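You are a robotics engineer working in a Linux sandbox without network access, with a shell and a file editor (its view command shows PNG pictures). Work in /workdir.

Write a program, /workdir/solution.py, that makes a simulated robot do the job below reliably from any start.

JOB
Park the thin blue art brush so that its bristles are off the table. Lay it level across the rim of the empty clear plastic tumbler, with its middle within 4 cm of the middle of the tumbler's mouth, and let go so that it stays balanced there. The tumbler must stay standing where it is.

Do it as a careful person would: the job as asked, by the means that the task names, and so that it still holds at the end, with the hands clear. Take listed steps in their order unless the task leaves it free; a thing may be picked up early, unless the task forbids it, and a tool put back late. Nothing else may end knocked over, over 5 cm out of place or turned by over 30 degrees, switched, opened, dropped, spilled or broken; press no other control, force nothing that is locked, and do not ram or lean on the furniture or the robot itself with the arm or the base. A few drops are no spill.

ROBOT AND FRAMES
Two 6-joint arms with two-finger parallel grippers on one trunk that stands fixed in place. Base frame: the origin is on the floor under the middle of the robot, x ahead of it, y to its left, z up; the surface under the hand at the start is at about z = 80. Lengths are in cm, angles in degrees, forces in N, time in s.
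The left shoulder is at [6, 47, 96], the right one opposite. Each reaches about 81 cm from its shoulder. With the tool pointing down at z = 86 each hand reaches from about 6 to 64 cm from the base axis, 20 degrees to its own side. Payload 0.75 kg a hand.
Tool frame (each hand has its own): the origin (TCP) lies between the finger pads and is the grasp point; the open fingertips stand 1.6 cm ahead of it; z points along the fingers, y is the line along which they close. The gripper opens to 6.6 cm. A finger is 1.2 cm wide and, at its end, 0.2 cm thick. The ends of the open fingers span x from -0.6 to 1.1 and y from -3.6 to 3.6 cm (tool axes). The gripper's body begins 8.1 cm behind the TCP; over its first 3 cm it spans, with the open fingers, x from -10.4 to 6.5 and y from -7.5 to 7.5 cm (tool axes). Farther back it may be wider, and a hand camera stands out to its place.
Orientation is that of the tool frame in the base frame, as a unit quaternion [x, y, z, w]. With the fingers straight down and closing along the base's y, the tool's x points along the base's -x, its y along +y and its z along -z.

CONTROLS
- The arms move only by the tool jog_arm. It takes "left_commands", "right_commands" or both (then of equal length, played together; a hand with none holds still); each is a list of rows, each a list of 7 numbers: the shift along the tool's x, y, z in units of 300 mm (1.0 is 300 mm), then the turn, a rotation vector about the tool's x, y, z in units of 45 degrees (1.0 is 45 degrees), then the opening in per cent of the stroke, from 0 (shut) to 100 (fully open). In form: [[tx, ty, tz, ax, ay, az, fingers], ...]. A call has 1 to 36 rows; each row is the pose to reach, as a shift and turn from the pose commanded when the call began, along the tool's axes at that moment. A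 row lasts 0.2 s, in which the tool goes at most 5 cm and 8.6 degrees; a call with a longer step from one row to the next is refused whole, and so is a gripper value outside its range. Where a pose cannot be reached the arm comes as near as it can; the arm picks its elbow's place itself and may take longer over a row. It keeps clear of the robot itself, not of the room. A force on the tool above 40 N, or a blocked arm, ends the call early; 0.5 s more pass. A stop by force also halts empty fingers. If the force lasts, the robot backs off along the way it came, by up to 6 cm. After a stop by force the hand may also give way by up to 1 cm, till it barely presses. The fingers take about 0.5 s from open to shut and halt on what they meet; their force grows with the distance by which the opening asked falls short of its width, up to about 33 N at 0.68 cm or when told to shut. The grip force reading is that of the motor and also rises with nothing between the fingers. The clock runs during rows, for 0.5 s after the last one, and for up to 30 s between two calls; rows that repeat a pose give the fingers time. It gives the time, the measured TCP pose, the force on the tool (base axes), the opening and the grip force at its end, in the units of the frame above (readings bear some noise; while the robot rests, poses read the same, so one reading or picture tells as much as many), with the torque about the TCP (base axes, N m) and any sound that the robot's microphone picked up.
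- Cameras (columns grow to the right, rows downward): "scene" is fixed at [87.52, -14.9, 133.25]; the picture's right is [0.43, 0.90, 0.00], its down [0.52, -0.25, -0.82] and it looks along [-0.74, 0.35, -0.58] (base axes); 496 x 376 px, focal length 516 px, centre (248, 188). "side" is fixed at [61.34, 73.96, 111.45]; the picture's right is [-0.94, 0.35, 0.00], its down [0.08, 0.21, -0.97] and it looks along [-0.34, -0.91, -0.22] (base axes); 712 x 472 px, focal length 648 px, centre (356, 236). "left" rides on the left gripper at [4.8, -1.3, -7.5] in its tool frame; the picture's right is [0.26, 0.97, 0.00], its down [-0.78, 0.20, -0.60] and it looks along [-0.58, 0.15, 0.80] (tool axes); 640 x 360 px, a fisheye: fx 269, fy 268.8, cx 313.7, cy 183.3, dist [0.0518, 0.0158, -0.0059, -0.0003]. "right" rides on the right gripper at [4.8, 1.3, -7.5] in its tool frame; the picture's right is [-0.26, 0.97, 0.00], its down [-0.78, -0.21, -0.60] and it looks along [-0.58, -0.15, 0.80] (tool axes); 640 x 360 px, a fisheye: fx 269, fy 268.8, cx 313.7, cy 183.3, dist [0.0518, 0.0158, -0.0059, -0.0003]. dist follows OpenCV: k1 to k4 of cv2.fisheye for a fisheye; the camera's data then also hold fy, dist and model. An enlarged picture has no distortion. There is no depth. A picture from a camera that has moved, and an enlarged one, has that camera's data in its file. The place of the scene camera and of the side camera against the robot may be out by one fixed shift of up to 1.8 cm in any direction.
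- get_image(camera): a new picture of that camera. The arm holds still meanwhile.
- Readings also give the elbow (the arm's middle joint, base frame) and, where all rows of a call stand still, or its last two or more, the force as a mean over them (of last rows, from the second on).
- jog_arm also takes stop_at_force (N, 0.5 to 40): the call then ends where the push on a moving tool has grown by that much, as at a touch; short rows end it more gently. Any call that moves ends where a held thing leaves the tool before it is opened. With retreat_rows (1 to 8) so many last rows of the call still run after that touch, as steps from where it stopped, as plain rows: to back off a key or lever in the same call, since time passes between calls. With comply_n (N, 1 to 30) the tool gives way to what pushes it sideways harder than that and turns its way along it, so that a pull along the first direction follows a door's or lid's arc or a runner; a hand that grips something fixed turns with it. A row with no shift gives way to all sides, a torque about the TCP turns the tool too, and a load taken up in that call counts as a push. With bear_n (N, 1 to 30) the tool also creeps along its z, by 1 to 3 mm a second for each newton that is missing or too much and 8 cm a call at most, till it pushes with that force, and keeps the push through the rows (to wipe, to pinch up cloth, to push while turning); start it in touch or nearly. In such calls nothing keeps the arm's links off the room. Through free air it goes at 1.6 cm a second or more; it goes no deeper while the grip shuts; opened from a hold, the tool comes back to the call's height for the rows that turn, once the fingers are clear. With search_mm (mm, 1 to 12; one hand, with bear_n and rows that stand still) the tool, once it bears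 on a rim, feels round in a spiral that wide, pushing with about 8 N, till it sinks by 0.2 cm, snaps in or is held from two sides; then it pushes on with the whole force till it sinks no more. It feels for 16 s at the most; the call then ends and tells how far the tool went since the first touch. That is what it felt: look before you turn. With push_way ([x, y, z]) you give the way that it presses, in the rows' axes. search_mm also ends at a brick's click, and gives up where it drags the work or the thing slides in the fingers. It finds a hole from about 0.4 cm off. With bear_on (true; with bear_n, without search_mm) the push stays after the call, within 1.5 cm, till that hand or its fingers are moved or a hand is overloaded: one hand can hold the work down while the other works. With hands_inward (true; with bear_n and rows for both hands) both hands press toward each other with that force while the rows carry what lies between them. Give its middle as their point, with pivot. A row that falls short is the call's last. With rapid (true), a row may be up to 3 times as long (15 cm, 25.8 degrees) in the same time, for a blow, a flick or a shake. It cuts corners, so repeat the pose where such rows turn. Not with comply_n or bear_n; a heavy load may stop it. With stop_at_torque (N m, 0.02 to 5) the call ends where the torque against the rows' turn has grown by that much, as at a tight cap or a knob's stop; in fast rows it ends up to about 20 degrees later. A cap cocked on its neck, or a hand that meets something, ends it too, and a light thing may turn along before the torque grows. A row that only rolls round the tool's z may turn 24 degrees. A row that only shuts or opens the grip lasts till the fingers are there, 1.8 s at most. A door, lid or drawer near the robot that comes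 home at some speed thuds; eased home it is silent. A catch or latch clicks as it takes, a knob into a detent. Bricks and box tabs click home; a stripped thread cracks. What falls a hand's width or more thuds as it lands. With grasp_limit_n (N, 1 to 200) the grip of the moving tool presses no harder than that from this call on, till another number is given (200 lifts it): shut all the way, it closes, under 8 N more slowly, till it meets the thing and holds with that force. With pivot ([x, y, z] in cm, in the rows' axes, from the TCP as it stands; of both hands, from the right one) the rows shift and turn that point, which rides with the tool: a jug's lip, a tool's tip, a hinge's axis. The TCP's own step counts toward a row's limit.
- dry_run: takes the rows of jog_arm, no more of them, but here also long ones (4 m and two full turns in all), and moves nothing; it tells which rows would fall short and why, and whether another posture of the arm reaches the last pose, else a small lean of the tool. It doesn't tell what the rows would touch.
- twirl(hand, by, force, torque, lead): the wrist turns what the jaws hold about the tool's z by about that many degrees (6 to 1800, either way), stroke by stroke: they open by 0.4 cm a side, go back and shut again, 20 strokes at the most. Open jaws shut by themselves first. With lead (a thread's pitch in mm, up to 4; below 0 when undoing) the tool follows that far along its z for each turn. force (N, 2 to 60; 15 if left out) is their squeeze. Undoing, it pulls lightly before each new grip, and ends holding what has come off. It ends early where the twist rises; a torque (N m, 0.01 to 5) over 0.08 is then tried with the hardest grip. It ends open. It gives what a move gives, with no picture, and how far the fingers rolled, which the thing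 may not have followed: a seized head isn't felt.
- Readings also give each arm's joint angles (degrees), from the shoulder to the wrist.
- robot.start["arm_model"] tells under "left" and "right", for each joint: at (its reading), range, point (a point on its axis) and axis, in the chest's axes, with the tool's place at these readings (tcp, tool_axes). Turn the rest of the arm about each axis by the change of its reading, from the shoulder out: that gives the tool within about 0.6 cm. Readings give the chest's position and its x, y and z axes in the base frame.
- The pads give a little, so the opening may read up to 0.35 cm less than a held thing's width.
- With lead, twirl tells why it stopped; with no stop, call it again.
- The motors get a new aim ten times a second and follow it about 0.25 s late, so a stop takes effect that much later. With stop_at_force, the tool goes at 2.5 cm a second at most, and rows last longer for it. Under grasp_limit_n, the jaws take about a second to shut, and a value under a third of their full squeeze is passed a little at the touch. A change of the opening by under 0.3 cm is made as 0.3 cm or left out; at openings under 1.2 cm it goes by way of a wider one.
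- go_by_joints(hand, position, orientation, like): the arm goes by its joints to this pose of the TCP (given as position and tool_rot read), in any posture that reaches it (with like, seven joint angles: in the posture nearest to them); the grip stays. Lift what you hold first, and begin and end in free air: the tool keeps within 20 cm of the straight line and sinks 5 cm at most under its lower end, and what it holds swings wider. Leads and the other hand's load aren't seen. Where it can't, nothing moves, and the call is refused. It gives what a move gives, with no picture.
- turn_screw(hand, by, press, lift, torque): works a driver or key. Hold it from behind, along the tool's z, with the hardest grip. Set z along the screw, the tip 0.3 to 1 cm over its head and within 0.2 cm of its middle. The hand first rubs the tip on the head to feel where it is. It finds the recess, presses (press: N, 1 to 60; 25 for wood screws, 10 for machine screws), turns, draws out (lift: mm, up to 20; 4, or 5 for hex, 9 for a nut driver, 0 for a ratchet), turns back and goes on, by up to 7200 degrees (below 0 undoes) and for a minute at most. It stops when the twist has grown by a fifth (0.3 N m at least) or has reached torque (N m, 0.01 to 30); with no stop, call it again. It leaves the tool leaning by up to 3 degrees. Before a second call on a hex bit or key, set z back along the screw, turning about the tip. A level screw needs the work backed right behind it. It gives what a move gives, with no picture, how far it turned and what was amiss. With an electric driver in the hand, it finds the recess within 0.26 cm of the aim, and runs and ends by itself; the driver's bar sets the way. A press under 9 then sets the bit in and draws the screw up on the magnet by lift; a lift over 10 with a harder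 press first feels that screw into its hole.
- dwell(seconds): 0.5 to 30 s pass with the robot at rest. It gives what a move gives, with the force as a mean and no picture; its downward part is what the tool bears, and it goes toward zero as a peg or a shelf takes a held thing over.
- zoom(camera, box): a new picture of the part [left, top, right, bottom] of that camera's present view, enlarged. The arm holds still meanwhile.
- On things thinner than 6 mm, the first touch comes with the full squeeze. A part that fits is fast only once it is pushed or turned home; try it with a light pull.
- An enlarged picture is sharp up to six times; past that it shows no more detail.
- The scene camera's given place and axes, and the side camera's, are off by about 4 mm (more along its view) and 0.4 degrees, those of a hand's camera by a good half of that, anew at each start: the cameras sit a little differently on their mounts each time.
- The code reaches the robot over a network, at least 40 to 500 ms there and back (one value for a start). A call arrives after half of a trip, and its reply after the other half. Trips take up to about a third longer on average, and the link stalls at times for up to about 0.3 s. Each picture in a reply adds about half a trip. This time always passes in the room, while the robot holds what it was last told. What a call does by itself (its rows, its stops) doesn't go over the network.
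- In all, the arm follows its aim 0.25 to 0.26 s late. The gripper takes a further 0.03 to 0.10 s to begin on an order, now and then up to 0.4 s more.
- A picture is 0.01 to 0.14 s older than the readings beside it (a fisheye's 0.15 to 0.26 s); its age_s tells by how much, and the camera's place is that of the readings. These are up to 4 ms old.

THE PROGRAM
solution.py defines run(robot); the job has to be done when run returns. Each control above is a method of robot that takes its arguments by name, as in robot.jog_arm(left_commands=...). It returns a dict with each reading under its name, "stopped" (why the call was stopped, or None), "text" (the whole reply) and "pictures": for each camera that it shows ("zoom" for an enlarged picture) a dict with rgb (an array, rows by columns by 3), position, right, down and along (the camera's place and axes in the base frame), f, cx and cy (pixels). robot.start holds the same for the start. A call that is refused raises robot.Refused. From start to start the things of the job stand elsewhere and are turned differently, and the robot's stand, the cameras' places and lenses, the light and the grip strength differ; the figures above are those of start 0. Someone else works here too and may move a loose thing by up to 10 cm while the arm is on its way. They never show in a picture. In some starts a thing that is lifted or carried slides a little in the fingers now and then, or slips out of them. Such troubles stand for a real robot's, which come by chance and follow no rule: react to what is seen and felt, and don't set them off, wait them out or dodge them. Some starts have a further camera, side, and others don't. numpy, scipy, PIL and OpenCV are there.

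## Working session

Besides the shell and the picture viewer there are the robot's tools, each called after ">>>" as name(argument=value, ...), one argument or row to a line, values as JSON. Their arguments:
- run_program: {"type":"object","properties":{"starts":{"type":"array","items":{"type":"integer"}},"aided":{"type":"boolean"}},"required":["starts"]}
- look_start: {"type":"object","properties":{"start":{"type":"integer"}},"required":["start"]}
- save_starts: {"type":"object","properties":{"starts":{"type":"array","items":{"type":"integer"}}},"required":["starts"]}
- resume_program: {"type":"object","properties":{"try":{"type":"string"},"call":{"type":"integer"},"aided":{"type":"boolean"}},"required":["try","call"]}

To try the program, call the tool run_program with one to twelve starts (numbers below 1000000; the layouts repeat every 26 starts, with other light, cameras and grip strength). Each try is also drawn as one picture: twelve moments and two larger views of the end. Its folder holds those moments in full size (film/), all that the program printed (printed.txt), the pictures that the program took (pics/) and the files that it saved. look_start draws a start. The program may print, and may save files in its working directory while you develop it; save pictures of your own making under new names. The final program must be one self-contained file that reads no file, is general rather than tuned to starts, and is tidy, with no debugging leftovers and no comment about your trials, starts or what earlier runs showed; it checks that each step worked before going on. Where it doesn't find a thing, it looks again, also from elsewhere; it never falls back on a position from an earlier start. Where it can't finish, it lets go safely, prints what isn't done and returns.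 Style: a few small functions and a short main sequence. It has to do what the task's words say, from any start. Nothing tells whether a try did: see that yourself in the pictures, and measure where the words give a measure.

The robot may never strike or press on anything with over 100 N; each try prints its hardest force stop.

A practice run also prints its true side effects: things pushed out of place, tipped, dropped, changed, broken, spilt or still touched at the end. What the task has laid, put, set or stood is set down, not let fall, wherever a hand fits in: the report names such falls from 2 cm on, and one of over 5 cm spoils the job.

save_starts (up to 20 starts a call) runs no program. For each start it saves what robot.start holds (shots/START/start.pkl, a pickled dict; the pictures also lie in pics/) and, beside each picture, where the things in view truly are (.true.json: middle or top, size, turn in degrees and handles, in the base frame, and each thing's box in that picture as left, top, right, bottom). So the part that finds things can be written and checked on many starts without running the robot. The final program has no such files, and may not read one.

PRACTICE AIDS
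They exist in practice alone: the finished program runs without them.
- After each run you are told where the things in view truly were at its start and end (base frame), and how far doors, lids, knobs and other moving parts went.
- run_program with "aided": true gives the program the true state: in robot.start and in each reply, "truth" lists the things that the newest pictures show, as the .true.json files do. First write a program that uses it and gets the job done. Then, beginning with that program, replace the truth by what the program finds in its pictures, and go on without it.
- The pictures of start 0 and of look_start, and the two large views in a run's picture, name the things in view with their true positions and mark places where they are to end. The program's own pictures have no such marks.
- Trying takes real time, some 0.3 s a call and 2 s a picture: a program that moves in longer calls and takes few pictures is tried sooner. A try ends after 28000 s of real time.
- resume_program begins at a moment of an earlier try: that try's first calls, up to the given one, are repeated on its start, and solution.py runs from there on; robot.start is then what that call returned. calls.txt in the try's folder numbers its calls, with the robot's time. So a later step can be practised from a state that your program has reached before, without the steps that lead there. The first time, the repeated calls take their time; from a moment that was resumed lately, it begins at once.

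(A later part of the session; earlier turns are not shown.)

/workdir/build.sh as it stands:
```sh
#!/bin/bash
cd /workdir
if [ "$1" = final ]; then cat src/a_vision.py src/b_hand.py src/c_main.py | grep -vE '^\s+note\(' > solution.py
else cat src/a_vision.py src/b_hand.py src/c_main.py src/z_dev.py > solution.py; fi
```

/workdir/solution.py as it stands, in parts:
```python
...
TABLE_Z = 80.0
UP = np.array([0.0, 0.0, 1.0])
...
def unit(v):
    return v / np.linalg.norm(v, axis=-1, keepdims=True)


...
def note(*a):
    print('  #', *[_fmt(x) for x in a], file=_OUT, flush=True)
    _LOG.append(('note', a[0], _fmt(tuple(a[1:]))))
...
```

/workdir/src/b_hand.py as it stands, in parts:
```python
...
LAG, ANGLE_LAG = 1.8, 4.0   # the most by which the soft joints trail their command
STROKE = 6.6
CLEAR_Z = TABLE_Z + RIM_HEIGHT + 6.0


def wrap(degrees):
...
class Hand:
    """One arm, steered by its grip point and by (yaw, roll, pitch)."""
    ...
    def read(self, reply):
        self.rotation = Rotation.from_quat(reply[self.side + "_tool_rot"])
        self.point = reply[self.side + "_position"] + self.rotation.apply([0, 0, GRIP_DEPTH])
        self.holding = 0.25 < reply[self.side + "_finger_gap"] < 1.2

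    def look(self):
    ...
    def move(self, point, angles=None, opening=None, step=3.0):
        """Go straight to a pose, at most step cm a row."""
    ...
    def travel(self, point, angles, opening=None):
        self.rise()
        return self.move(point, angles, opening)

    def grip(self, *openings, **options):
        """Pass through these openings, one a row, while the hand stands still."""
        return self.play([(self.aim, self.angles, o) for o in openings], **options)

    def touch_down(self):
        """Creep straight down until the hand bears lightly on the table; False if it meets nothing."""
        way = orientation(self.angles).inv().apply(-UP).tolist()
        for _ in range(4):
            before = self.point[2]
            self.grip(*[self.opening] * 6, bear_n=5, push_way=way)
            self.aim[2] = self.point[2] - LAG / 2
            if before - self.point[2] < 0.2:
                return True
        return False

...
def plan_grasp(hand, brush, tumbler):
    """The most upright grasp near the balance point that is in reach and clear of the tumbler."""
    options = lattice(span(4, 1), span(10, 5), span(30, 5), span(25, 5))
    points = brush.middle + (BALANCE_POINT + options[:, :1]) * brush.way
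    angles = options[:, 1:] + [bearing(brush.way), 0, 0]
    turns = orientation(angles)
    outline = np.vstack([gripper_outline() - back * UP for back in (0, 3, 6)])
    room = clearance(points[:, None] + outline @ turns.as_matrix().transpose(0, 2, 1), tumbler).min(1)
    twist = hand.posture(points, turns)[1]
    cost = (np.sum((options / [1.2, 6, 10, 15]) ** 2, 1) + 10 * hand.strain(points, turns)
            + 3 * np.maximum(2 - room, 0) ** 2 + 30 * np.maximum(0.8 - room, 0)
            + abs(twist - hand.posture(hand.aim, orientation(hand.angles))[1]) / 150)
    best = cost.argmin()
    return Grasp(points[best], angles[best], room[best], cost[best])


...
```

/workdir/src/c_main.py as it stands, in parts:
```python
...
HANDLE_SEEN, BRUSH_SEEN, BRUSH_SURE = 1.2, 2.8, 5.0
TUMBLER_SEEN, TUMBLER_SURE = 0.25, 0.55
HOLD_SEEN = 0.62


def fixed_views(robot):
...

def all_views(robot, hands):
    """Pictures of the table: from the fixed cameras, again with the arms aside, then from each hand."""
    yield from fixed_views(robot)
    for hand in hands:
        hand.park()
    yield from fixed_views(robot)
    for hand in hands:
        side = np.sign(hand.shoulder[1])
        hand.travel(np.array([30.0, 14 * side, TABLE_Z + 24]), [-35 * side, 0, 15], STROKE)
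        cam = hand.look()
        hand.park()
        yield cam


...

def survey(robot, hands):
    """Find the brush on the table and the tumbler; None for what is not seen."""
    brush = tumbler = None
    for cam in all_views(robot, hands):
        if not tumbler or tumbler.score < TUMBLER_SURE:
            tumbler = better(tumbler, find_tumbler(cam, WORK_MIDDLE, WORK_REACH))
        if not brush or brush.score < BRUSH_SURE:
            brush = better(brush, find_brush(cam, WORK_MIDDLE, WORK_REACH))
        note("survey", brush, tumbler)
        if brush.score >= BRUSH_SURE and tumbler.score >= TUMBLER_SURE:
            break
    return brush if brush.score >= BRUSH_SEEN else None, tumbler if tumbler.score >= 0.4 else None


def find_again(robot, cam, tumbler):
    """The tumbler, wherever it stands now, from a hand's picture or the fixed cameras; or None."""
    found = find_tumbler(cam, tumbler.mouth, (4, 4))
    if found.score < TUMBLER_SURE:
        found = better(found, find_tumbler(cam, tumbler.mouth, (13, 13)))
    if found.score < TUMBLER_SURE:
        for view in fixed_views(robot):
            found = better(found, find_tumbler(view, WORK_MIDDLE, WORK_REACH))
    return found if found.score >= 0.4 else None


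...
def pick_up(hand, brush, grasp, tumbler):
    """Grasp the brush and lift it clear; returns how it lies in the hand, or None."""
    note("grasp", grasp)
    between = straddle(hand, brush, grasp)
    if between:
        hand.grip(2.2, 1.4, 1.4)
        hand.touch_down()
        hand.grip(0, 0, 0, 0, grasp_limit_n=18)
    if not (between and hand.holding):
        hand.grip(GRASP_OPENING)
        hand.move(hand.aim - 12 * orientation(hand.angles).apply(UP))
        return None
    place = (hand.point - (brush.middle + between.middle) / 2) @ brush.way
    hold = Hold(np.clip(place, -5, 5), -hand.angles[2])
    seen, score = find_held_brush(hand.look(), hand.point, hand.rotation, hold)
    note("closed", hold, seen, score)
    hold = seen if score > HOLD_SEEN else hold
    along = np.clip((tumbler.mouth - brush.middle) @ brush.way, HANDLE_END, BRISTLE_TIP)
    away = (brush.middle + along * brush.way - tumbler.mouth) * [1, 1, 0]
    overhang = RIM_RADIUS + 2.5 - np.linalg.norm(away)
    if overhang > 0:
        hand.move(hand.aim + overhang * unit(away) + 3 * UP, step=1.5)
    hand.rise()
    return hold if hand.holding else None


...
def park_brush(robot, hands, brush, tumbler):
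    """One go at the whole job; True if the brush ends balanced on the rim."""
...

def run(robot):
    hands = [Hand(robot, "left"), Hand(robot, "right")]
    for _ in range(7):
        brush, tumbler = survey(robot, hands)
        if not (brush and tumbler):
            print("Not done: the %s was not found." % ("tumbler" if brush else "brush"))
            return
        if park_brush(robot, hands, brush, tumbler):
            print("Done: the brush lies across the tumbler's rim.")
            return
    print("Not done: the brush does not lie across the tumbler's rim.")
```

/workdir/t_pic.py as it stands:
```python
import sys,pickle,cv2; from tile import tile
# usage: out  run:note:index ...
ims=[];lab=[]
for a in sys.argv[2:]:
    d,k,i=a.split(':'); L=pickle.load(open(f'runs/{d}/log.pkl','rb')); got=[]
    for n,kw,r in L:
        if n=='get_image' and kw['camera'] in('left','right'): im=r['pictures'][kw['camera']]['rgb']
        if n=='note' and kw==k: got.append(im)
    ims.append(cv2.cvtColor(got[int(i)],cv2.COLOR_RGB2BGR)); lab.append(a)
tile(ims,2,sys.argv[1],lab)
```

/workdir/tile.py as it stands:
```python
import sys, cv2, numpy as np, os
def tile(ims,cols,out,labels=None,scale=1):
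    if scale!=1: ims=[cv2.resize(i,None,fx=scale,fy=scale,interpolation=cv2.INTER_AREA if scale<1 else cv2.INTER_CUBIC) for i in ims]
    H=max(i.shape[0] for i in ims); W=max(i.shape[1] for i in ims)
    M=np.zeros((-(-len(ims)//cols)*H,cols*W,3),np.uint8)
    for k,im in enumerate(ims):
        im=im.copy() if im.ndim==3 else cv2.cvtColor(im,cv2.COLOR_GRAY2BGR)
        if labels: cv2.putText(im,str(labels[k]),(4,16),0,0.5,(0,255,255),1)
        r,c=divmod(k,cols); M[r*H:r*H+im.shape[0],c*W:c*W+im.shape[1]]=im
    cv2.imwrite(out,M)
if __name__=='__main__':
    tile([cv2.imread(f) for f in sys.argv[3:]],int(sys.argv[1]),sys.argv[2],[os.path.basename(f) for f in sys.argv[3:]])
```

View /workdir/v1.png

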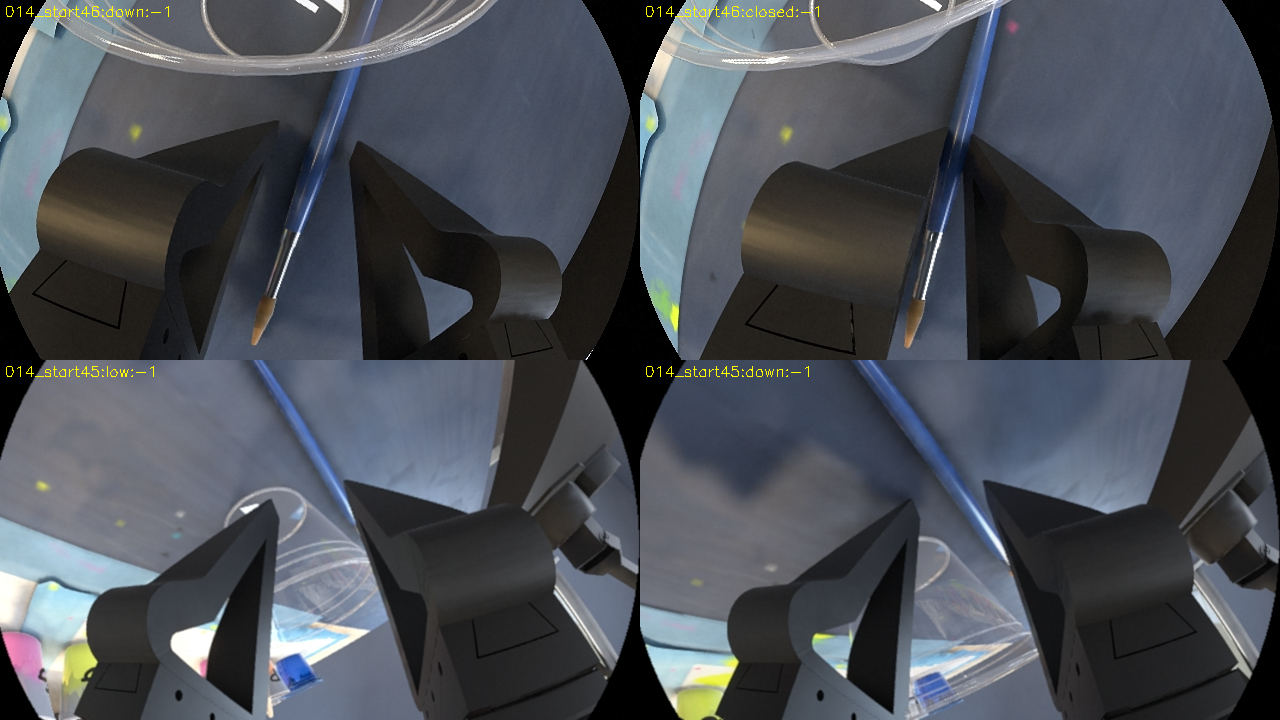

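```bash
cd /workdir && sed -i 's|options / \[1.2, 6, 10, 15\]|options / [1.2, 3, 10, 15]|' src/b_hand.py && cat > src/x_faults.py <<'E'

# ---- experiment: hide the side camera and inject one fault
_job, _sight, _lower, _lay = _run, sight, lower, lay_down
_S = dict(n=0, mode=None)
def _drop(hand):
    note('fault drop'); hand.grip(3.0, 3.0, 3.0); hand.grip(0, 0, 0, 0)
def sight(hand, *a):
    _S['n'] += 1
    if (_S['mode'], _S['n']) in ((0, 1), (3, 2)): _drop(hand)
    return _sight(hand, *a)
def lower(hand, seen):
    if _S['mode'] == 2 and _S.setdefault('l', 0) < 3:
        _S['l'] += 1; note('fault lower'); return False
    return _lower(hand, seen)
def lay_down(robot, hand, hold, tumbler):
    if _S['mode'] == 1 and not _S.get('d'):
        _S['d'] = 1
        off = (hand.point - tumbler.mouth) * [1, 1, 0]
        hand.move(np.r_[(tumbler.mouth + 5.5 * unit(off))[:2], CLEAR_Z]); _drop(hand)
    return _lay(robot, hand, hold, tumbler)
def _run(robot):
    robot.start['pictures'] = {k: v for k, v in robot.start['pictures'].items() if k != 'side'}
    _S['mode'] = int(abs(robot.start['pictures']['scene']['position'][0]) * 1000) // 10 % 4
    print('mode', _S['mode'])
    _job(robot)
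E
./build.sh && cat src/x_faults.py >> solution.py && python3 -c "import ast;ast.parse(open('solution.py').read())"
```

```text
(no output)
```

>>> run_program(
  starts=[51,52,53,54,55,56,57,58,59,60],
  aided=true,
)

```text
start 51: the program ran to its end; ended at 119 s after 52 calls; force stops 0; side effects: none; picture: runs/015_start51/film.png
truly, at the start (base frame, cm): art brush middle [36.0, -9.7, 80.5], turned 102.0 degrees; plastic tumbler middle [49.5, 0.5, 83.6], turned 0.0 degrees; pink-tipped cup-g stirring stick middle [70.8, -1.1, 85.4], turned -12.0 degrees; orange-tipped cup-g stirring stick middle [73.4, 12.3, 85.6], turned 99.0 degrees; orange-tipped cup-l stirring stick middle [71.6, -7.9, 85.4], turned -9.0 degrees; paint cup middle [72.1, 5.3, 83.7], turned -90.0 degrees; paint cup middle [73.1, 13.9, 83.7], turned -90.0 degrees
truly, at the end (base frame, cm): art brush middle [49.5, 1.4, 87.7], turned 101.0 degrees; plastic tumbler middle [49.6, 0.2, 83.6], turned 2.0 degrees
mode 3
Done: the brush lies across the tumbler's rim.

start 52: the program ran to its end; ended at 25 s after 10 calls; force stops 0; side effects: art brush lies in tumbler empty, not on its rim; picture: runs/015_start52/film.png
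truly, at the start (base frame, cm): art brush middle [33.4, 9.7, 80.5], turned -92.0 degrees; plastic tumbler middle [52.5, 13.8, 83.6], turned -97.0 degrees; pink-tipped cup-p stirring stick middle [74.0, 27.8, 85.6], turned 132.0 degrees; paint cup middle [72.8, 29.1, 83.7], turned -90.0 degrees; yellow-tipped cup-p stirring stick middle [74.4, 34.9, 85.4], turned 36.0 degrees; orange-tipped cup-g stirring stick middle [73.4, 17.3, 85.6], turned 99.0 degrees; paint cup middle [73.1, 18.9, 83.7], turned -90.0 degrees; paint cup middle [75.6, 35.8, 83.7], turned -90.0 degrees
truly, at the end (base frame, cm): art brush middle [33.4, 9.7, 80.5], turned -92.0 degrees; plastic tumbler middle [52.5, 13.8, 83.6], turned -97.0 degrees
mode 3
Not done: the brush was not found.

start 53: the program ran to its end; ended at 248 s after 119 calls; force stops 0; side effects: none; picture: runs/015_start53/film.png
truly, at the start (base frame, cm): art brush middle [39.6, -12.9, 80.5], turned -153.0 degrees; plastic tumbler middle [47.5, 0.6, 83.6], turned -25.0 degrees; pink-tipped cup-g stirring stick middle [65.8, -1.1, 85.4], turned -12.0 degrees; paint cup middle [67.1, 5.3, 83.7], turned -90.0 degrees; orange-tipped cup-g stirring stick middle [68.4, 12.2, 85.6], turned 99.0 degrees; paint cup middle [68.1, 13.9, 83.7], turned -90.0 degrees; paint cup middle [67.3, -1.4, 83.7], turned -90.0 degrees; orange-tipped cup-l stirring stick middle [66.6, -7.9, 85.4], turned -9.0 degrees; pink-tipped cup-p stirring stick middle [69.0, 22.8, 85.6], turned 132.0 degrees; paint cup middle [67.8, 24.0, 83.7], turned -90.0 degrees; paint cup middle [68.1, -8.1, 83.7], turned -90.0 degrees; yellow-tipped cup-p stirring stick middle [69.4, 29.9, 85.4], turned 36.0 degrees; yellow-tipped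 cup-l stirring stick middle [69.4, -14.2, 85.4], turned -147.0 degrees; paint cup middle [68.2, -15.0, 83.7], turned -90.0 degrees; pink-tipped cup-l stirring stick middle [68.2, -22.5, 85.6], turned -93.0 degrees; paper cup middle [76.4, 11.5, 83.1], turned -82.0 degrees
truly, at the end (base frame, cm): art brush middle [48.4, 0.1, 87.7], turned 137.0 degrees; plastic tumbler middle [47.5, 0.6, 83.6], turned -25.0 degrees
mode 2
Done: the brush lies across the tumbler's rim.

start 54: the program ran to its end; ended at 125 s after 64 calls; force stops 0; side effects: none; picture: runs/015_start54/film.png
truly, at the start (base frame, cm): art brush middle [34.5, 19.0, 80.5], turned 90.0 degrees; plastic tumbler middle [44.9, 9.3, 83.6], turned -147.0 degrees; pink-tipped cup-g stirring stick middle [65.8, 3.9, 85.4], turned -12.0 degrees; yellow-tipped cup-p stirring stick middle [69.4, 34.9, 85.4], turned 36.0 degrees; orange-tipped cup-l stirring stick middle [66.6, -2.9, 85.4], turned -9.0 degrees; plastic tumbler middle [68.1, 51.0, 83.8], turned -90.0 degrees; orange-tipped cup-p stirring stick middle [71.0, 43.7, 85.4], turned -150.0 degrees; paint cup middle [69.7, 43.0, 83.7], turned -90.0 degrees; paint cup middle [67.8, 29.0, 83.7], turned -90.0 degrees; pink-tipped cup-p stirring stick middle [69.0, 27.8, 85.6], turned 132.0 degrees; paint cup middle [67.3, 3.6, 83.7], turned -90.0 degrees; paint cup middle [70.6, 35.8, 83.7], turned -90.0 degrees; paint cup middle [68.1, -3.1, 83.7], turned -90.0 degrees; paint cup middle [67.1, 10.3, 83.7], turned -90.0 degrees; paint cup middle [68.2, -10.0, 83.7], turned -90.0 degrees; yellow-tipped cup-l stirring stick middle [69.4, -9.2, 85.4], turned -147.0 degrees
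truly, at the end (base frame, cm): art brush middle [45.9, 8.6, 87.7], turned 73.0 degrees; plastic tumbler middle [45.0, 9.1, 83.6], turned -147.0 degrees
mode 0
Done: the brush lies across the tumbler's rim.

start 55: the program ran to its end; ended at 169 s after 96 calls; force stops 0; side effects: none; picture: runs/015_start55/film.png
truly, at the start (base frame, cm): art brush middle [34.8, -8.7, 80.5], turned 82.0 degrees; plastic tumbler middle [47.3, -7.7, 83.6], turned -162.0 degrees; pink-tipped cup-g stirring stick middle [65.8, -1.1, 85.4], turned -12.0 degrees; paint cup middle [67.1, 5.3, 83.7], turned -90.0 degrees; orange-tipped cup-g stirring stick middle [68.4, 12.2, 85.6], turned 99.0 degrees; paint cup middle [67.3, -1.4, 83.7], turned -90.0 degrees; paint cup middle [68.1, 13.9, 83.7], turned -90.0 degrees; orange-tipped cup-l stirring stick middle [66.6, -7.9, 85.4], turned -9.0 degrees; pink-tipped cup-p stirring stick middle [69.0, 22.8, 85.6], turned 132.0 degrees; paint cup middle [67.8, 24.0, 83.7], turned -90.0 degrees; paint cup middle [68.1, -8.1, 83.7], turned -90.0 degrees; yellow-tipped cup-p stirring stick middle [69.4, 29.9, 85.4], turned 36.0 degrees; yellow-tipped cup-l stirring stick middle [69.4, -14.2, 85.4], turned -147.0 degrees; paint cup middle [68.2, -15.0, 83.7], turned -90.0 degrees; pink-tipped cup-l stirring stick middle [68.2, -22.5, 85.6], turned -93.0 degrees; paper cup middle [76.4, 11.5, 83.1], turned -82.0 degrees
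truly, at the end (base frame, cm): art brush middle [48.1, -7.9, 87.7], turned 141.0 degrees; plastic tumbler middle [47.2, -7.7, 83.6], turned -162.0 degrees
mode 2
Done: the brush lies across the tumbler's rim.

start 56: the program ran to its end; ended at 205 s after 88 calls; force stops 0; side effects: none; picture: runs/015_start56/film.png
truly, at the start (base frame, cm): art brush middle [31.1, 2.7, 80.5], turned 148.0 degrees; plastic tumbler middle [46.9, 4.1, 83.6], turned -92.0 degrees; orange-tipped cup-g stirring stick middle [68.4, 17.2, 85.6], turned 99.0 degrees; paint cup middle [67.1, 10.3, 83.7], turned -90.0 degrees; paint cup middle [68.1, 18.9, 83.7], turned -90.0 degrees; pink-tipped cup-g stirring stick middle [65.8, 3.9, 85.4], turned -12.0 degrees; pink-tipped cup-p stirring stick middle [69.0, 27.8, 85.6], turned 132.0 degrees; paint cup middle [67.8, 29.0, 83.7], turned -90.0 degrees; paint cup middle [67.3, 3.6, 83.7], turned -90.0 degrees; orange-tipped cup-l stirring stick middle [66.6, -2.9, 85.4], turned -9.0 degrees; pink-tipped cup-l stirring stick middle [68.2, -17.5, 85.6], turned -93.0 degrees; paint cup middle [68.2, -10.0, 83.7], turned -90.0 degrees; paint cup middle [68.1, -19.2, 83.7], turned -90.0 degrees; yellow-tipped cup-p stirring stick middle [69.4, 34.9, 85.4], turned 36.0 degrees; yellow-tipped cup-l stirring stick middle [69.4, -9.2, 85.4], turned -147.0 degrees; paint cup middle [68.1, -3.1, 83.7], turned -90.0 degrees
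truly, at the end (base frame, cm): art brush middle [47.3, 4.4, 87.7], turned 81.0 degrees; plastic tumbler middle [47.0, 4.0, 83.6], turned -100.0 degrees
mode 1
Done: the brush lies across the tumbler's rim.

start 57: the program ran to its end; ended at 269 s after 98 calls; force stops 0; side effects: none; picture: runs/015_start57/film.png
truly, at the start (base frame, cm): art brush middle [25.2, 3.2, 80.5], turned -96.0 degrees; plastic tumbler middle [37.3, 2.9, 83.6], turned 47.0 degrees; orange-tipped cup-g stirring stick middle [68.4, 12.3, 85.6], turned 99.0 degrees; pink-tipped cup-p stirring stick middle [69.0, 22.8, 85.6], turned 132.0 degrees; paint cup middle [67.8, 24.1, 83.7], turned -90.0 degrees; paint cup middle [68.1, 13.9, 83.7], turned -90.0 degrees; paint cup middle [67.1, 5.3, 83.7], turned -90.0 degrees; yellow-tipped cup-p stirring stick middle [69.4, 29.9, 85.4], turned 36.0 degrees; pink-tipped cup-g stirring stick middle [65.8, -1.1, 85.4], turned -12.0 degrees; paint cup middle [70.6, 30.8, 83.7], turned -90.0 degrees; paint cup middle [67.3, -1.4, 83.7], turned -90.0 degrees; paint cup middle [69.7, 38.0, 83.7], turned -90.0 degrees; orange-tipped cup-p stirring stick middle [71.0, 38.7, 85.4], turned -150.0 degrees; orange-tipped cup-l stirring stick middle [66.6, -7.9, 85.4], turned -9.0 degrees; paper cup middle [76.4, 11.6, 83.1], turned -82.0 degrees; paper cup middle [77.4, 18.8, 83.1], turned -58.0 degrees
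truly, at the end (base frame, cm): art brush middle [36.3, 1.3, 87.7], turned -88.0 degrees; plastic tumbler middle [37.3, 3.3, 83.6], turned 48.0 degrees
mode 0
Done: the brush lies across the tumbler's rim.

start 58: the program ran to its end; ended at 156 s after 69 calls; force stops 0; side effects: none; picture: runs/015_start58/film.png
truly, at the start (base frame, cm): art brush middle [34.5, 5.7, 80.5], turned 55.0 degrees; plastic tumbler middle [52.4, 5.8, 83.6], turned 6.0 degrees; orange-tipped cup-l stirring stick middle [71.6, -2.9, 85.4], turned -9.0 degrees; pink-tipped cup-g stirring stick middle [70.8, 3.9, 85.4], turned -12.0 degrees; paint cup middle [73.1, -3.2, 83.7], turned -90.0 degrees; paint cup middle [73.2, -10.0, 83.7], turned -90.0 degrees; paint cup middle [72.3, 3.6, 83.7], turned -90.0 degrees; yellow-tipped cup-l stirring stick middle [74.4, -9.2, 85.4], turned -147.0 degrees; pink-tipped cup-l stirring stick middle [73.2, -17.5, 85.6], turned -93.0 degrees; paint cup middle [73.1, -19.2, 83.7], turned -90.0 degrees; paint cup middle [72.1, 10.3, 83.7], turned -90.0 degrees
truly, at the end (base frame, cm): art brush middle [52.2, 4.5, 87.5], turned 74.0 degrees; plastic tumbler middle [52.1, 4.9, 83.6], turned 6.0 degrees
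mode 0
Done: the brush lies across the tumbler's rim.

start 59: the program ran to its end; ended at 170 s after 80 calls; force stops 0; side effects: none; picture: runs/015_start59/film.png
truly, at the start (base frame, cm): art brush middle [32.3, 9.5, 80.5], turned -112.0 degrees; plastic tumbler middle [45.5, 11.5, 83.6], turned -98.0 degrees; yellow-tipped cup-p stirring stick middle [69.4, 34.9, 85.4], turned 36.0 degrees; paint cup middle [67.8, 29.0, 83.7], turned -90.0 degrees; pink-tipped cup-p stirring stick middle [69.0, 27.8, 85.6], turned 132.0 degrees; paint cup middle [69.7, 43.0, 83.7], turned -90.0 degrees; paint cup middle [70.6, 35.8, 83.7], turned -90.0 degrees; orange-tipped cup-p stirring stick middle [71.0, 43.7, 85.4], turned -150.0 degrees; orange-tipped cup-l stirring stick middle [66.6, -2.9, 85.4], turned -9.0 degrees; pink-tipped cup-g stirring stick middle [65.8, 3.9, 85.4], turned -12.0 degrees; plastic tumbler middle [68.1, 51.0, 83.8], turned -90.0 degrees; paint cup middle [67.3, 3.6, 83.7], turned -90.0 degrees; paint cup middle [68.1, -3.1, 83.7], turned -90.0 degrees; paint cup middle [68.1, 18.9, 83.7], turned -90.0 degrees; orange-tipped cup-g stirring stick middle [68.4, 17.2, 85.6], turned 99.0 degrees; paint cup middle [68.2, -10.0, 83.7], turned -90.0 degrees
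truly, at the end (base frame, cm): art brush middle [46.2, 12.4, 87.7], turned -110.0 degrees; plastic tumbler middle [45.5, 11.5, 83.6], turned -98.0 degrees
mode 2
Done: the brush lies across the tumbler's rim.

start 60: the program ran to its end; ended at 131 s after 65 calls; force stops 0; side effects: none; picture: runs/015_start60/film.png
truly, at the start (base frame, cm): art brush middle [42.4, 0.5, 80.5], turned 119.0 degrees; plastic tumbler middle [54.0, 5.0, 83.6], turned -90.0 degrees; pink-tipped cup-g stirring stick middle [70.8, 3.9, 85.4], turned -12.0 degrees
truly, at the end (base frame, cm): art brush middle [54.4, 5.2, 87.7], turned 119.0 degrees; plastic tumbler middle [54.0, 5.0, 83.6], turned -90.0 degrees
mode 1
Done: the brush lies across the tumbler's rim.
```

```bash
cd /workdir && grep -E "survey|img" runs/015_start52/out.txt | cut -c1-120; python3 rep.py 015 | cut -c1-170; python3 tile.py 2 v1.png $(ls runs/015_start52/pics/*.png | grep -v 000_) runs/015_start52/pics/000_side.png runs/015_start52/pics/000_left.png
```

```text
  img scene art [33.4, 9.7, 80.5] y-92.0 z[80.0, 81.0] pla [52.5, 13.8, 83.6] y-97.0 z[80.0, 87.3]
  # survey ([32.97 10.98 80.45] [-0.05 -1.00 -0.00] 2.08) ([51.62 15.07 86.47] [0.00 0.00 1.00] 0.91)
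  img scene art [33.4, 9.7, 80.5] y-92.0 z[80.0, 81.0] pla [52.5, 13.8, 83.6] y-97.0 z[80.0, 87.3]
  # survey ([32.97 10.98 80.45] [-0.05 -1.00 -0.00] 2.08) ([51.62 15.07 86.47] [0.00 0.00 1.00] 0.91)
  img left art [33.4, 9.7, 80.5] y-92.0 z[80.0, 81.0] pla [52.5, 13.8, 83.6] y-97.0 z[80.0, 87.3]
  # survey ([33.73 10.24 80.45] [0.03 -1.00 -0.00] 2.50) ([51.62 15.07 86.47] [0.00 0.00 1.00] 0.91)
  img right art [33.4, 9.7, 80.5] y-92.0 z[80.0, 81.0] pla [52.5, 13.8, 83.6] y-97.0 z[80.0, 87.3]
  # survey ([33.73 10.24 80.45] [0.03 -1.00 -0.00] 2.50) ([51.62 15.07 86.47] [0.00 0.00 1.00] 0.91)
015_start51 off 1.2 z 87.7 Tmove 0.3 t118 surv 7 high 2 grasp 2 carry 1 lay 2 rests 2 G -5 10,-5 -10 C -22 -10 Tmin 0.58 | mode 3
Done: the brush lies ac
015_start52 off 19.5 z 80.5 Tmove 0.0 t25 surv 4 high 0 grasp 0 carry 0 lay 0 rests 0 G  C  | mode 3
Not done: the brush was
015_start53 off 1.0 z 87.7 Tmove 0.0 t248 surv 12 high 3 grasp 3 carry 4 lay 9 rests 4 G 0 0,0 0,-10 0 C -18 -0,-21 -1,-21 -1,-18 -0 Tmin 0.57 | mode 2
Done: the brush lies ac
015_start54 off 1.0 z 87.7 Tmove 0.2 t124 surv 4 high 2 grasp 2 carry 2 lay 5 rests 4 G 0 0,0 10 C 0 0,0 10 Tmin 0.54 | mode 0
Done: the brush lies ac
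015_start55 off 0.9 z 87.7 Tmove 0.1 t168 surv 3 high 3 grasp 3 carry 4 lay 12 rests 4 G -5 0,-15 5,-15 5 C -8 5,-4 4,-4 4,-6 5 Tmin 0.47 | mode 2
Done: the brush lies ac
015_start56 off 0.5 z 87.7 Tmove 0.1 t204 surv 3 high 3 grasp 3 carry 2 lay 7 rests 4 G 0 0,-5 10,-20 5 C 8 10,-8 5 Tmin 0.72 | mode 1
Done: the brush lies ac
015_start57 off 2.2 z 87.7 Tmove 0.4 t269 surv 5 high 5 grasp 5 carry 1 lay 1 rests 4 G 0 0,0 0,0 0,0 0,0 0 C 0 -0 Tmin 0.81 | mode 0
Done: the brush lies ac
015_start58 off 0.4 z 87.5 Tmove 0.9 t156 surv 4 high 2 grasp 2 carry 2 lay 8 rests 4 G 0 0,-5 15 C -18 -0,-15 15 Tmin 0.57 | mode 0
Done: the brush lies ac
015_start59 off 1.1 z 87.7 Tmove 0.0 t169 surv 5 high 2 grasp 2 carry 4 lay 10 rests 4 G 0 0,0 0 C 0 0,0 -1,0 -1,0 0 Tmin 0.66 | mode 2
Done: the brush lies ac
015_start60 off 0.4 z 87.7 Tmove 0.0 t131 surv 2 high 2 grasp 2 carry 2 lay 6 rests 6 G 0 5,-10 25 C -22 5,0 25 Tmin 0.53 | mode 1
Done: the brush lies ac
```

View /workdir/v1.png

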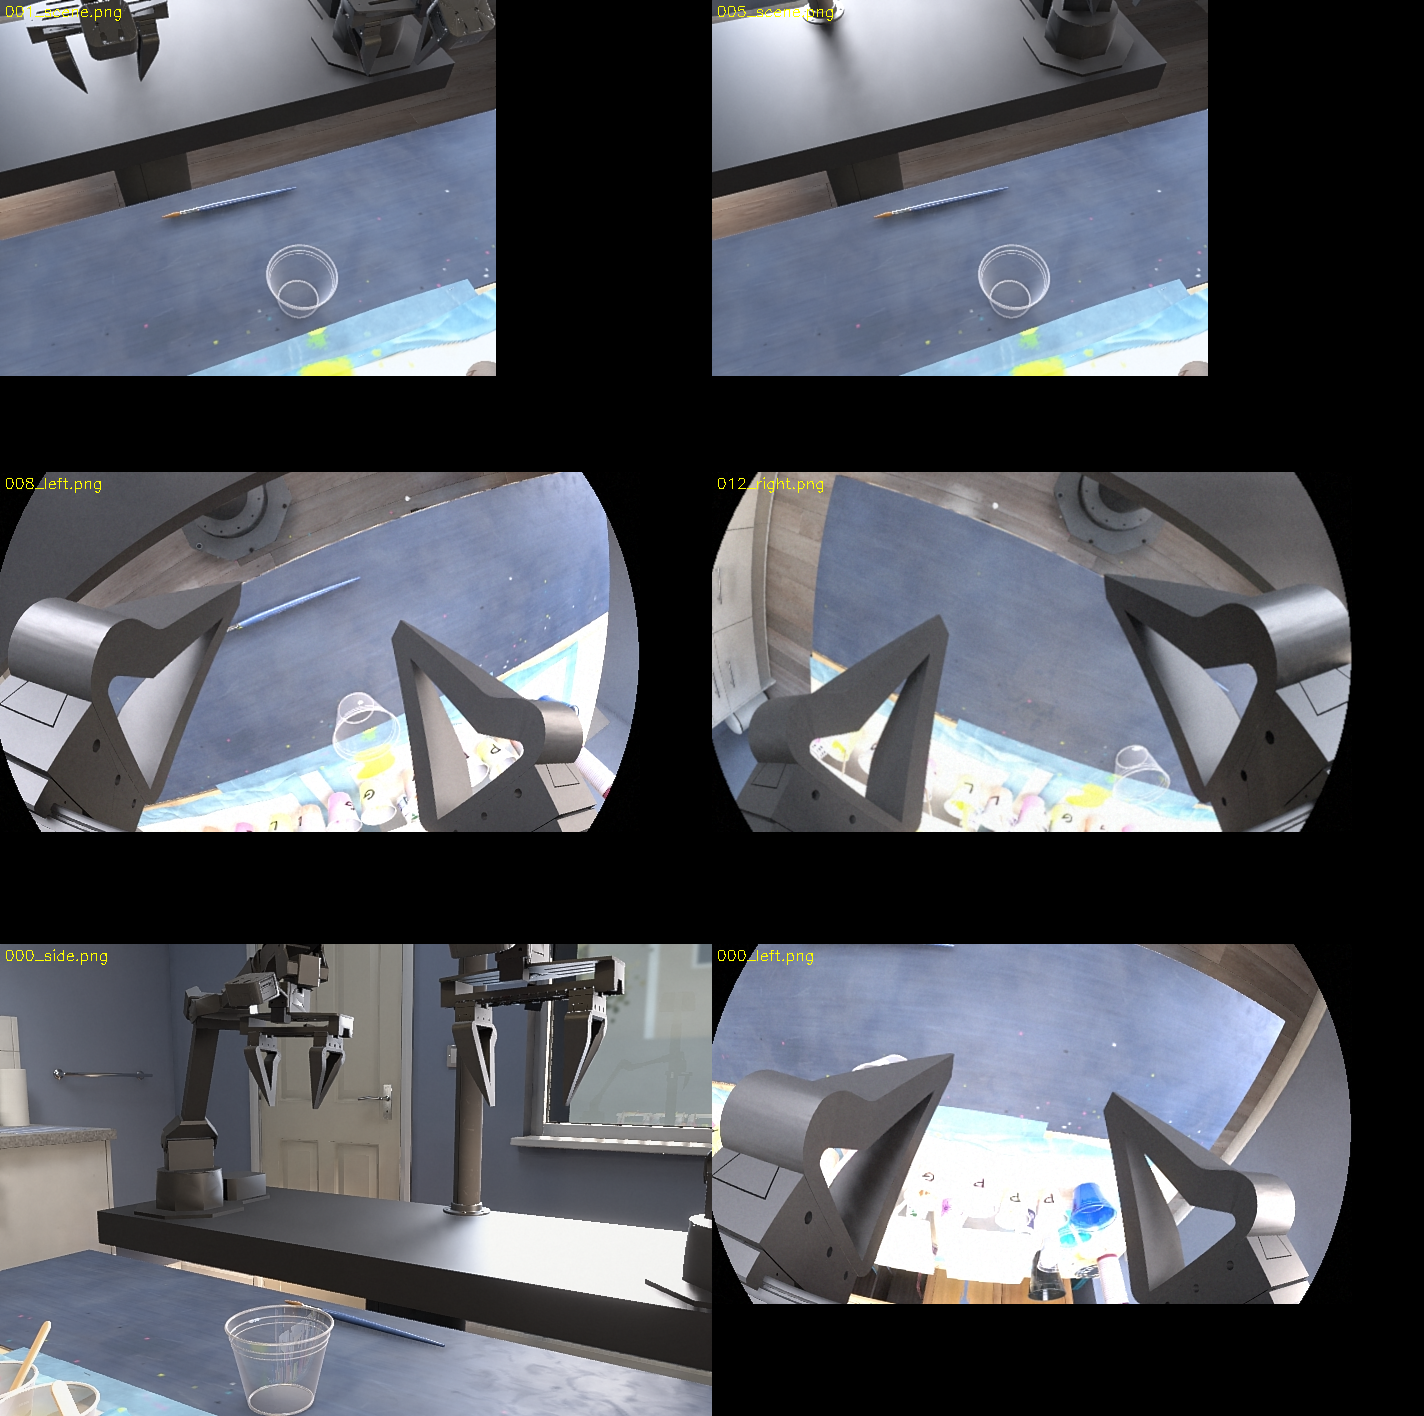

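```bash
cd /workdir && grep -E "# (high|grasp|low|down|closed|fault|rests)|img (left|right)|gap 0" runs/015_start57/out.txt | cut -c1-125 | head -48; echo; grep -E "# (rests|fault)" -B1 runs/015_start60/out.txt | cut -c1-170| head -14
```

```text
  img left art [25.2, 3.2, 80.5] y-96.0 z[80.0, 81.0] pla [37.3, 2.9, 83.6] y47.0 z[80.0, 87.3]
  # high ([24.48 2.66 80.45] [-0.08 -1.00 -0.00] 9.49) ([36.92 2.70 86.71] [0.02 0.02 1.00] 0.77)
  # grasp ([24.44 2.16 80.45] [-94.50 0.00 0.00] 2.43 0.03)
  img left art [25.2, 3.2, 80.5] y-96.0 z[80.0, 81.0] pla [37.3, 2.9, 83.6] y47.0 z[80.0, 87.3]
  # low ([24.77 3.52 80.45] [-0.05 -1.00 -0.00] 6.52)
  img left art [25.2, 3.2, 80.5] y-96.0 z[80.0, 81.0] pla [37.3, 2.9, 83.6] y47.0 z[80.0, 87.3]
  # down ([24.73 2.78 80.45] [-0.03 -1.00 -0.00] 6.96) [-0.04 0.00 -0.00]
  img left art [25.2, 3.2, 80.5] y-96.0 z[80.0, 81.0] pla [37.3, 2.9, 83.6] y47.0 z[80.0, 87.3]
  # high ([24.46 2.46 80.45] [-0.08 -1.00 -0.00] 9.61) ([37.07 2.40 86.58] [0.02 0.02 1.00] 0.76)
  # grasp ([24.42 1.96 80.45] [-94.50 0.00 0.00] 2.47 0.03)
  img left art [25.2, 3.2, 80.5] y-96.0 z[80.0, 81.0] pla [37.3, 2.9, 83.6] y47.0 z[80.0, 87.3]
  # low ([24.74 3.07 80.45] [-0.05 -1.00 -0.00] 6.71)
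  img left art [25.2, 3.2, 80.5] y-96.0 z[80.0, 81.0] pla [37.3, 2.9, 83.6] y47.0 z[80.0, 87.3]
  # down ([24.72 2.83 80.45] [-0.03 -1.00 -0.00] 6.62) [-0.09 0.00 -0.00]
  img left art [25.2, 3.2, 80.5] y-96.0 z[80.0, 81.0] pla [37.3, 2.9, 83.6] y47.0 z[80.0, 87.3]
  # high ([24.68 2.65 80.45] [-0.08 -1.00 -0.00] 9.37) ([37.07 2.59 86.73] [0.02 0.01 1.00] 0.76)
  # grasp ([24.64 2.15 80.45] [-94.50 0.00 0.00] 2.43 0.03)
  img left art [25.2, 3.2, 80.5] y-96.0 z[80.0, 81.0] pla [37.3, 2.9, 83.6] y47.0 z[80.0, 87.3]
  # low ([24.72 3.52 80.45] [-0.05 -1.00 -0.00] 6.16)
  img left art [25.2, 3.2, 80.5] y-96.0 z[80.0, 81.0] pla [37.3, 2.9, 83.6] y47.0 z[80.0, 87.3]
  # down ([24.68 2.77 80.45] [-0.03 -1.00 -0.00] 6.66) [-0.07 0.00 -0.00]
  img left art [25.2, 3.2, 80.5] y-96.0 z[80.0, 81.0] pla [37.3, 2.9, 83.6] y47.0 z[80.0, 87.3]
  # high ([24.46 2.46 80.45] [-0.08 -1.00 -0.00] 9.52) ([36.98 2.46 86.65] [0.02 0.01 1.00] 0.77)
  # grasp ([24.42 1.96 80.45] [-94.50 0.00 0.00] 2.44 0.03)
  img left art [25.2, 3.2, 80.5] y-96.0 z[80.0, 81.0] pla [37.3, 2.9, 83.6] y47.0 z[80.0, 87.3]
  # low ([24.76 3.45 80.45] [-0.05 -1.00 -0.00] 6.45)
  img left art [25.2, 3.2, 80.5] y-96.0 z[80.0, 81.0] pla [37.3, 2.9, 83.6] y47.0 z[80.0, 87.3]
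  # down ([24.72 2.83 80.45] [-0.03 -1.00 -0.00] 6.67) [-0.21 0.01 -0.00]
  img left art [25.2, 3.2, 80.5] y-96.0 z[80.0, 81.0] pla [37.3, 2.9, 83.6] y47.0 z[80.0, 87.3]
  # high ([24.66 2.45 80.45] [-0.08 -1.00 -0.00] 9.48) ([37.09 2.64 86.71] [0.02 0.02 1.00] 0.77)
  # grasp ([24.62 1.95 80.45] [-94.50 0.00 0.00] 2.42 0.03)
  img left art [25.2, 3.2, 80.5] y-96.0 z[80.0, 81.0] pla [37.3, 2.9, 83.6] y47.0 z[80.0, 87.3]
  # low ([24.72 3.57 80.45] [-0.05 -1.00 -0.00] 6.17)
  img left art [25.2, 3.2, 80.5] y-96.0 z[80.0, 81.0] pla [37.3, 2.9, 83.6] y47.0 z[80.0, 87.3]
  # down ([24.67 2.82 80.45] [-0.03 -1.00 -0.00] 6.52) [-0.25 0.01 -0.00]
l t228.5 n4 [24.36, 1.75, 81.69] gap 0.76 F[-2.4, 0.0, 10.1] j7 -26.4   
  img left art [24.6, 3.2, 80.5] y-97.0 z[79.7, 81.2] pla [37.3, 2.9, 83.6] y47.0 z[80.0, 87.3]
  # closed (0.91 0.00) (1.18 0.00) 0.61
l t231.3 n10 [24.48, 2.27, 92.82] gap 0.78 F[0.1, 0.5, -8.6] j7 -26.7   
l t232.9 n5 [36.87, 2.77, 94.72] gap 0.78 F[-15.3, 19.9, -6.3] j7 -39.5   
  # fault drop
l t236.7 n4 [37.0, 2.74, 94.67] gap 0.0 F[0.9, -1.7, 2.6] j7 -40.1   
  img left art [36.3, 1.3, 87.7] y-88.0 z[87.0, 88.5] pla [37.3, 3.3, 83.6] y48.0 z[80.0, 87.3]
  img left art [36.3, 1.3, 87.7] y-88.0 z[87.0, 88.5] pla [37.3, 3.3, 83.6] y48.0 z[80.0, 87.3]
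  img left art [36.3, 1.3, 87.7] y-88.0 z[87.0, 88.5] pla [37.3, 3.3, 83.6] y48.0 z[80.0, 87.3]
  # rests ([36.81 3.34 87.70] [0.02 0.01 1.00] 0.93) ([35.81 1.03 88.15] [0.05 -1.00 -0.00] 9.34) [-1.01 -2.31 0.45]
  # rests ([36.55 3.92 86.85] [0.00 0.00 1.00] 0.88) ([35.42 2.04 87.30] [-0.00 -1.00 -0.00] 1.07) [-1.12 -1.88 0.45]
  img left art [36.3, 1.3, 87.7] y-88.0 z[87.0, 88.5] pla [37.3, 3.3, 83.6] y48.0 z[80.0, 87.3]

l t35.9 n3 [46.16, 4.72, 92.63] gap 0.68 F[21.7, -23.6, 2.3] j7 163.3   
  # fault drop
--
  img left art [46.7, 5.1, 80.5] y118.0 z[80.0, 81.0] pla [54.0, 5.0, 83.6] y-90.0 z[80.0, 87.3]
  # rests ([53.31 4.80 88.06] [-0.01 0.03 1.00] 0.96) ([47.35 1.90 88.51] [-0.45 0.89 0.00] 2.53) [-5.96 -2.90 0.45]
--
  img scene art [46.7, 5.1, 80.5] y118.0 z[80.0, 81.0] pla [54.0, 5.0, 83.6] y-90.0 z[80.0, 87.3]
  # rests ([54.46 5.16 87.19] [0.00 0.00 1.00] 0.93) ([52.07 3.01 87.64] [-0.48 0.88 0.00] 4.77) [-2.39 -2.15 0.45]
--
  img left art [46.7, 5.1, 80.5] y118.0 z[80.0, 81.0] pla [54.0, 5.0, 83.6] y-90.0 z[80.0, 87.3]
  # rests ([54.12 3.90 87.37] [-0.01 0.04 1.00] 0.91) ([48.74 -2.07 87.82] [0.45 -0.89 -0.00] 2.58) [-5.38 -5.97 0.45]
--
  img scene art [46.7, 5.1, 80.5] y118.0 z[80.0, 81.0] pla [54.0, 5.0, 83.6] y-90.0 z[80.0, 87.3]
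  # rests ([54.46 5.16 87.19] [0.00 0.00 1.00] 0.94) ([52.07 3.01 87.64] [-0.48 0.88 0.00] 4.83) [-2.39 -2.15 0.45]
```

```bash
cd /workdir && grep -vE "img" runs/015_start57/out.txt | sed -n '4,24p' | cut -c1-200; python3 t_pic.py v1.png 015_start57:high:0 015_start57:down:0
```

```text
  # high ([24.48 2.66 80.45] [-0.08 -1.00 -0.00] 9.49) ([36.92 2.70 86.71] [0.02 0.02 1.00] 0.77)
  # grasp ([24.44 2.16 80.45] [-94.50 0.00 0.00] 2.43 0.03)
l t11.1 n2 [24.48, 2.47, 96.82] gap 3.0 F[-6.0, 18.7, -5.0] j7 -27.0   
l t12.5 n4 [24.55, 2.18, 86.29] gap 3.0 F[1.3, -2.9, 5.8] j7 -26.9   
  # low ([24.77 3.52 80.45] [-0.05 -1.00 -0.00] 6.52)
l t18.6 n4 [24.65, 2.07, 83.15] gap 3.0 F[0.2, -4.0, 5.6] j7 -26.9   
l t20.3 n6 [24.72, 2.03, 81.62] gap 2.97 F[2.2, -9.1, 15.0] j7 -26.9 bear  
l t22.1 n6 [24.71, 2.03, 81.62] gap 2.97 F[2.2, -6.8, 10.9] j7 -26.9 bear  
  # down ([24.73 2.78 80.45] [-0.03 -1.00 -0.00] 6.96) [-0.04 0.00 -0.00]
l t36.5 n3 [24.44, 2.06, 81.63] gap 2.21 F[-1.9, -4.0, 11.3] j7 -25.8   
l t38.2 n6 [24.43, 2.06, 81.63] gap 2.21 F[-1.8, -4.4, 11.1] j7 -25.8 bear  
l t44.4 n4 [24.37, 2.04, 81.66] gap 2.1 F[-3.5, 0.1, 8.8] j7 -25.9   
l t45.7 n1 [24.4, 2.04, 81.65] gap 2.97 F[-2.2, -0.1, 9.3] j7 -26.5   
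l t47.3 n5 [24.55, 2.53, 91.2] gap 3.0 F[0.6, 0.2, -7.5] j7 -26.7   
l t48.3 n2 [24.58, 2.44, 92.93] gap 3.0 F[-0.2, 0.4, -8.2] j7 -26.7   
l t51.6 n14 [24.03, 40.04, 105.43] gap 6.61 F[9.3, -5.7, 2.7] j7 20.5   
  # survey ([24.37 3.87 80.45] [-0.13 -0.99 -0.00] 5.92) ([36.51 3.51 86.85] [0.00 0.00 1.00] 0.92)
l t57.7 n13 [24.57, 5.82, 97.05] gap 6.61 F[-6.0, 15.6, -5.5] j7 -30.7   
  # high ([24.46 2.46 80.45] [-0.08 -1.00 -0.00] 9.61) ([37.07 2.40 86.58] [0.02 0.02 1.00] 0.76)
  # grasp ([24.42 1.96 80.45] [-94.50 0.00 0.00] 2.47 0.03)
l t60.0 n2 [24.39, 2.43, 97.11] gap 4.73 F[-4.8, 14.3, -2.8] j7 -26.8   
```

View /workdir/v1.png

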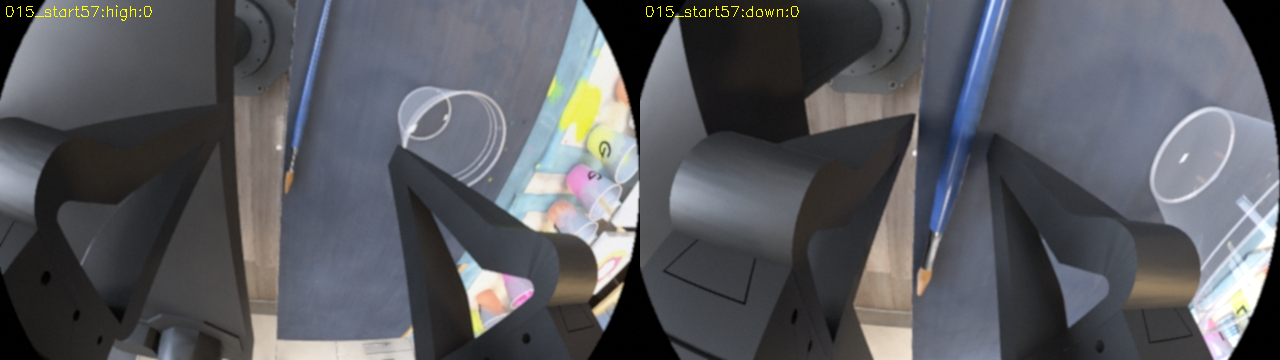

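```bash
cd /workdir && grep "img" runs/015_start58/out.txt | tail -3 | cut -c1-120; python3 - <<'E'
def sub(path, a, b):
    s=open(path).read(); assert s.count(a)==1,(path,a,s.count(a)); open(path,'w').write(s.replace(a,b))
H='src/b_hand.py'; M='src/c_main.py'
sub(H,'''        self.holding = 0.25 < reply[self.side + "_finger_gap"] < 1.2
''','''        self.gap = reply[self.side + "_finger_gap"]
        self.holding = 0.25 < self.gap < BRUSH_GAP
''')
sub(H,'STROKE = 6.6\n','STROKE = 6.6\nBRUSH_GAP = 1.05            # the fingers read less than this when shut on the brush\nGRIP_FORCE = 18\n')
sub(H,'''    def touch_down(self):''','''    def narrow(self, opening):
        """Close the fingers, easing them up while a tip is caught, as on the table's edge."""
        self.grip(*[opening] * 4, grasp_limit_n=GRIP_FORCE)
        for _ in range(10):
            if self.gap > max(opening + 0.3, BRUSH_GAP):
                self.move(self.aim + 0.4 * UP)

    def touch_down(self):''')
sub(M,'''        hand.grip(2.2, 1.4, 1.4)
        hand.touch_down()
        hand.grip(0, 0, 0, 0, grasp_limit_n=18)
''','''        hand.narrow(1.4)
        hand.touch_down()
        hand.narrow(0)
''')
sub(M,'''def all_views(robot, hands):''','''def all_views(robot, hands, viewpoint):''')
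sub(M,'''        side = np.sign(hand.shoulder[1])
        hand.travel(np.array([30.0, 14 * side, TABLE_Z + 24]), [-35 * side, 0, 15], STROKE)
''','''        y, yaw = np.sign(hand.shoulder[1]) * np.array(viewpoint)
        hand.travel(np.array([30.0, y, TABLE_Z + 24]), [yaw, 0, 15], STROKE)
''')
sub(M,'''def survey(robot, hands):
    """Find the brush on the table and the tumbler; None for what is not seen."""''','''def survey(robot, hands, viewpoint):
    """The likeliest places of the brush on the table and of the tumbler; None for what is not seen."""''')
sub(M,'for cam in all_views(robot, hands):','for cam in all_views(robot, hands, viewpoint):')
sub(M,'return brush if brush.score >= BRUSH_SEEN else None, tumbler if tumbler.score >= 0.4 else None','return brush if brush.score >= HANDLE_SEEN else None, tumbler if tumbler.score >= TUMBLER_FOUND else None')
sub(M,'return found if found.score >= 0.4 else None','return found if found.score >= TUMBLER_FOUND else None')
sub(M,'TUMBLER_SEEN, TUMBLER_SURE = 0.25, 0.55\n','TUMBLER_SEEN, TUMBLER_FOUND, TUMBLER_SURE = 0.25, 0.4, 0.55\n')
sub(M,'HOLD_SEEN = 0.62\n','HOLD_SEEN = 0.62\nVIEWPOINTS = ((14, -35), (5, 0), (22, -70))      # y and yaw of the left hand; the right one mirrors them\n')
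s=open(M).read()
s=s[:s.index('def run(robot):')]+'''def run(robot):
    hands = [Hand(robot, "left"), Hand(robot, "right")]
    for viewpoint in 3 * VIEWPOINTS:
        brush, tumbler = survey(robot, hands, viewpoint)
        if brush and tumbler and park_brush(robot, hands, brush, tumbler):
            print("Done: the brush lies across the tumbler's rim.")
            return
    if brush and tumbler:
        print("Not done: the brush could not be laid across the tumbler's rim.")
    else:
        print("Not done: the %s was not found." % ("tumbler" if brush else "brush"))
'''
open(M,'w').write(s)
E
cat > src/x_noside.py <<'E'

# ---- experiment: hide the side camera
_job = _run
def _run(robot):
    robot.start['pictures'] = {k: v for k, v in robot.start['pictures'].items() if k != 'side'}
    _job(robot)
E
./build.sh && cat src/x_noside.py >> solution.py && python3 -c "import ast;ast.parse(open('solution.py').read())"
```

```text
  img left art [52.2, 4.5, 87.5] y74.0 z[86.6, 88.5] pla [52.1, 4.9, 83.6] y6.0 z[80.0, 87.3]
  img left art [52.2, 4.5, 87.5] y74.0 z[86.6, 88.5] pla [52.1, 4.9, 83.6] y6.0 z[80.0, 87.3]
  img scene art [52.2, 4.5, 87.5] y74.0 z[86.6, 88.5] pla [52.1, 4.9, 83.6] y6.0 z[80.0, 87.3]
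```

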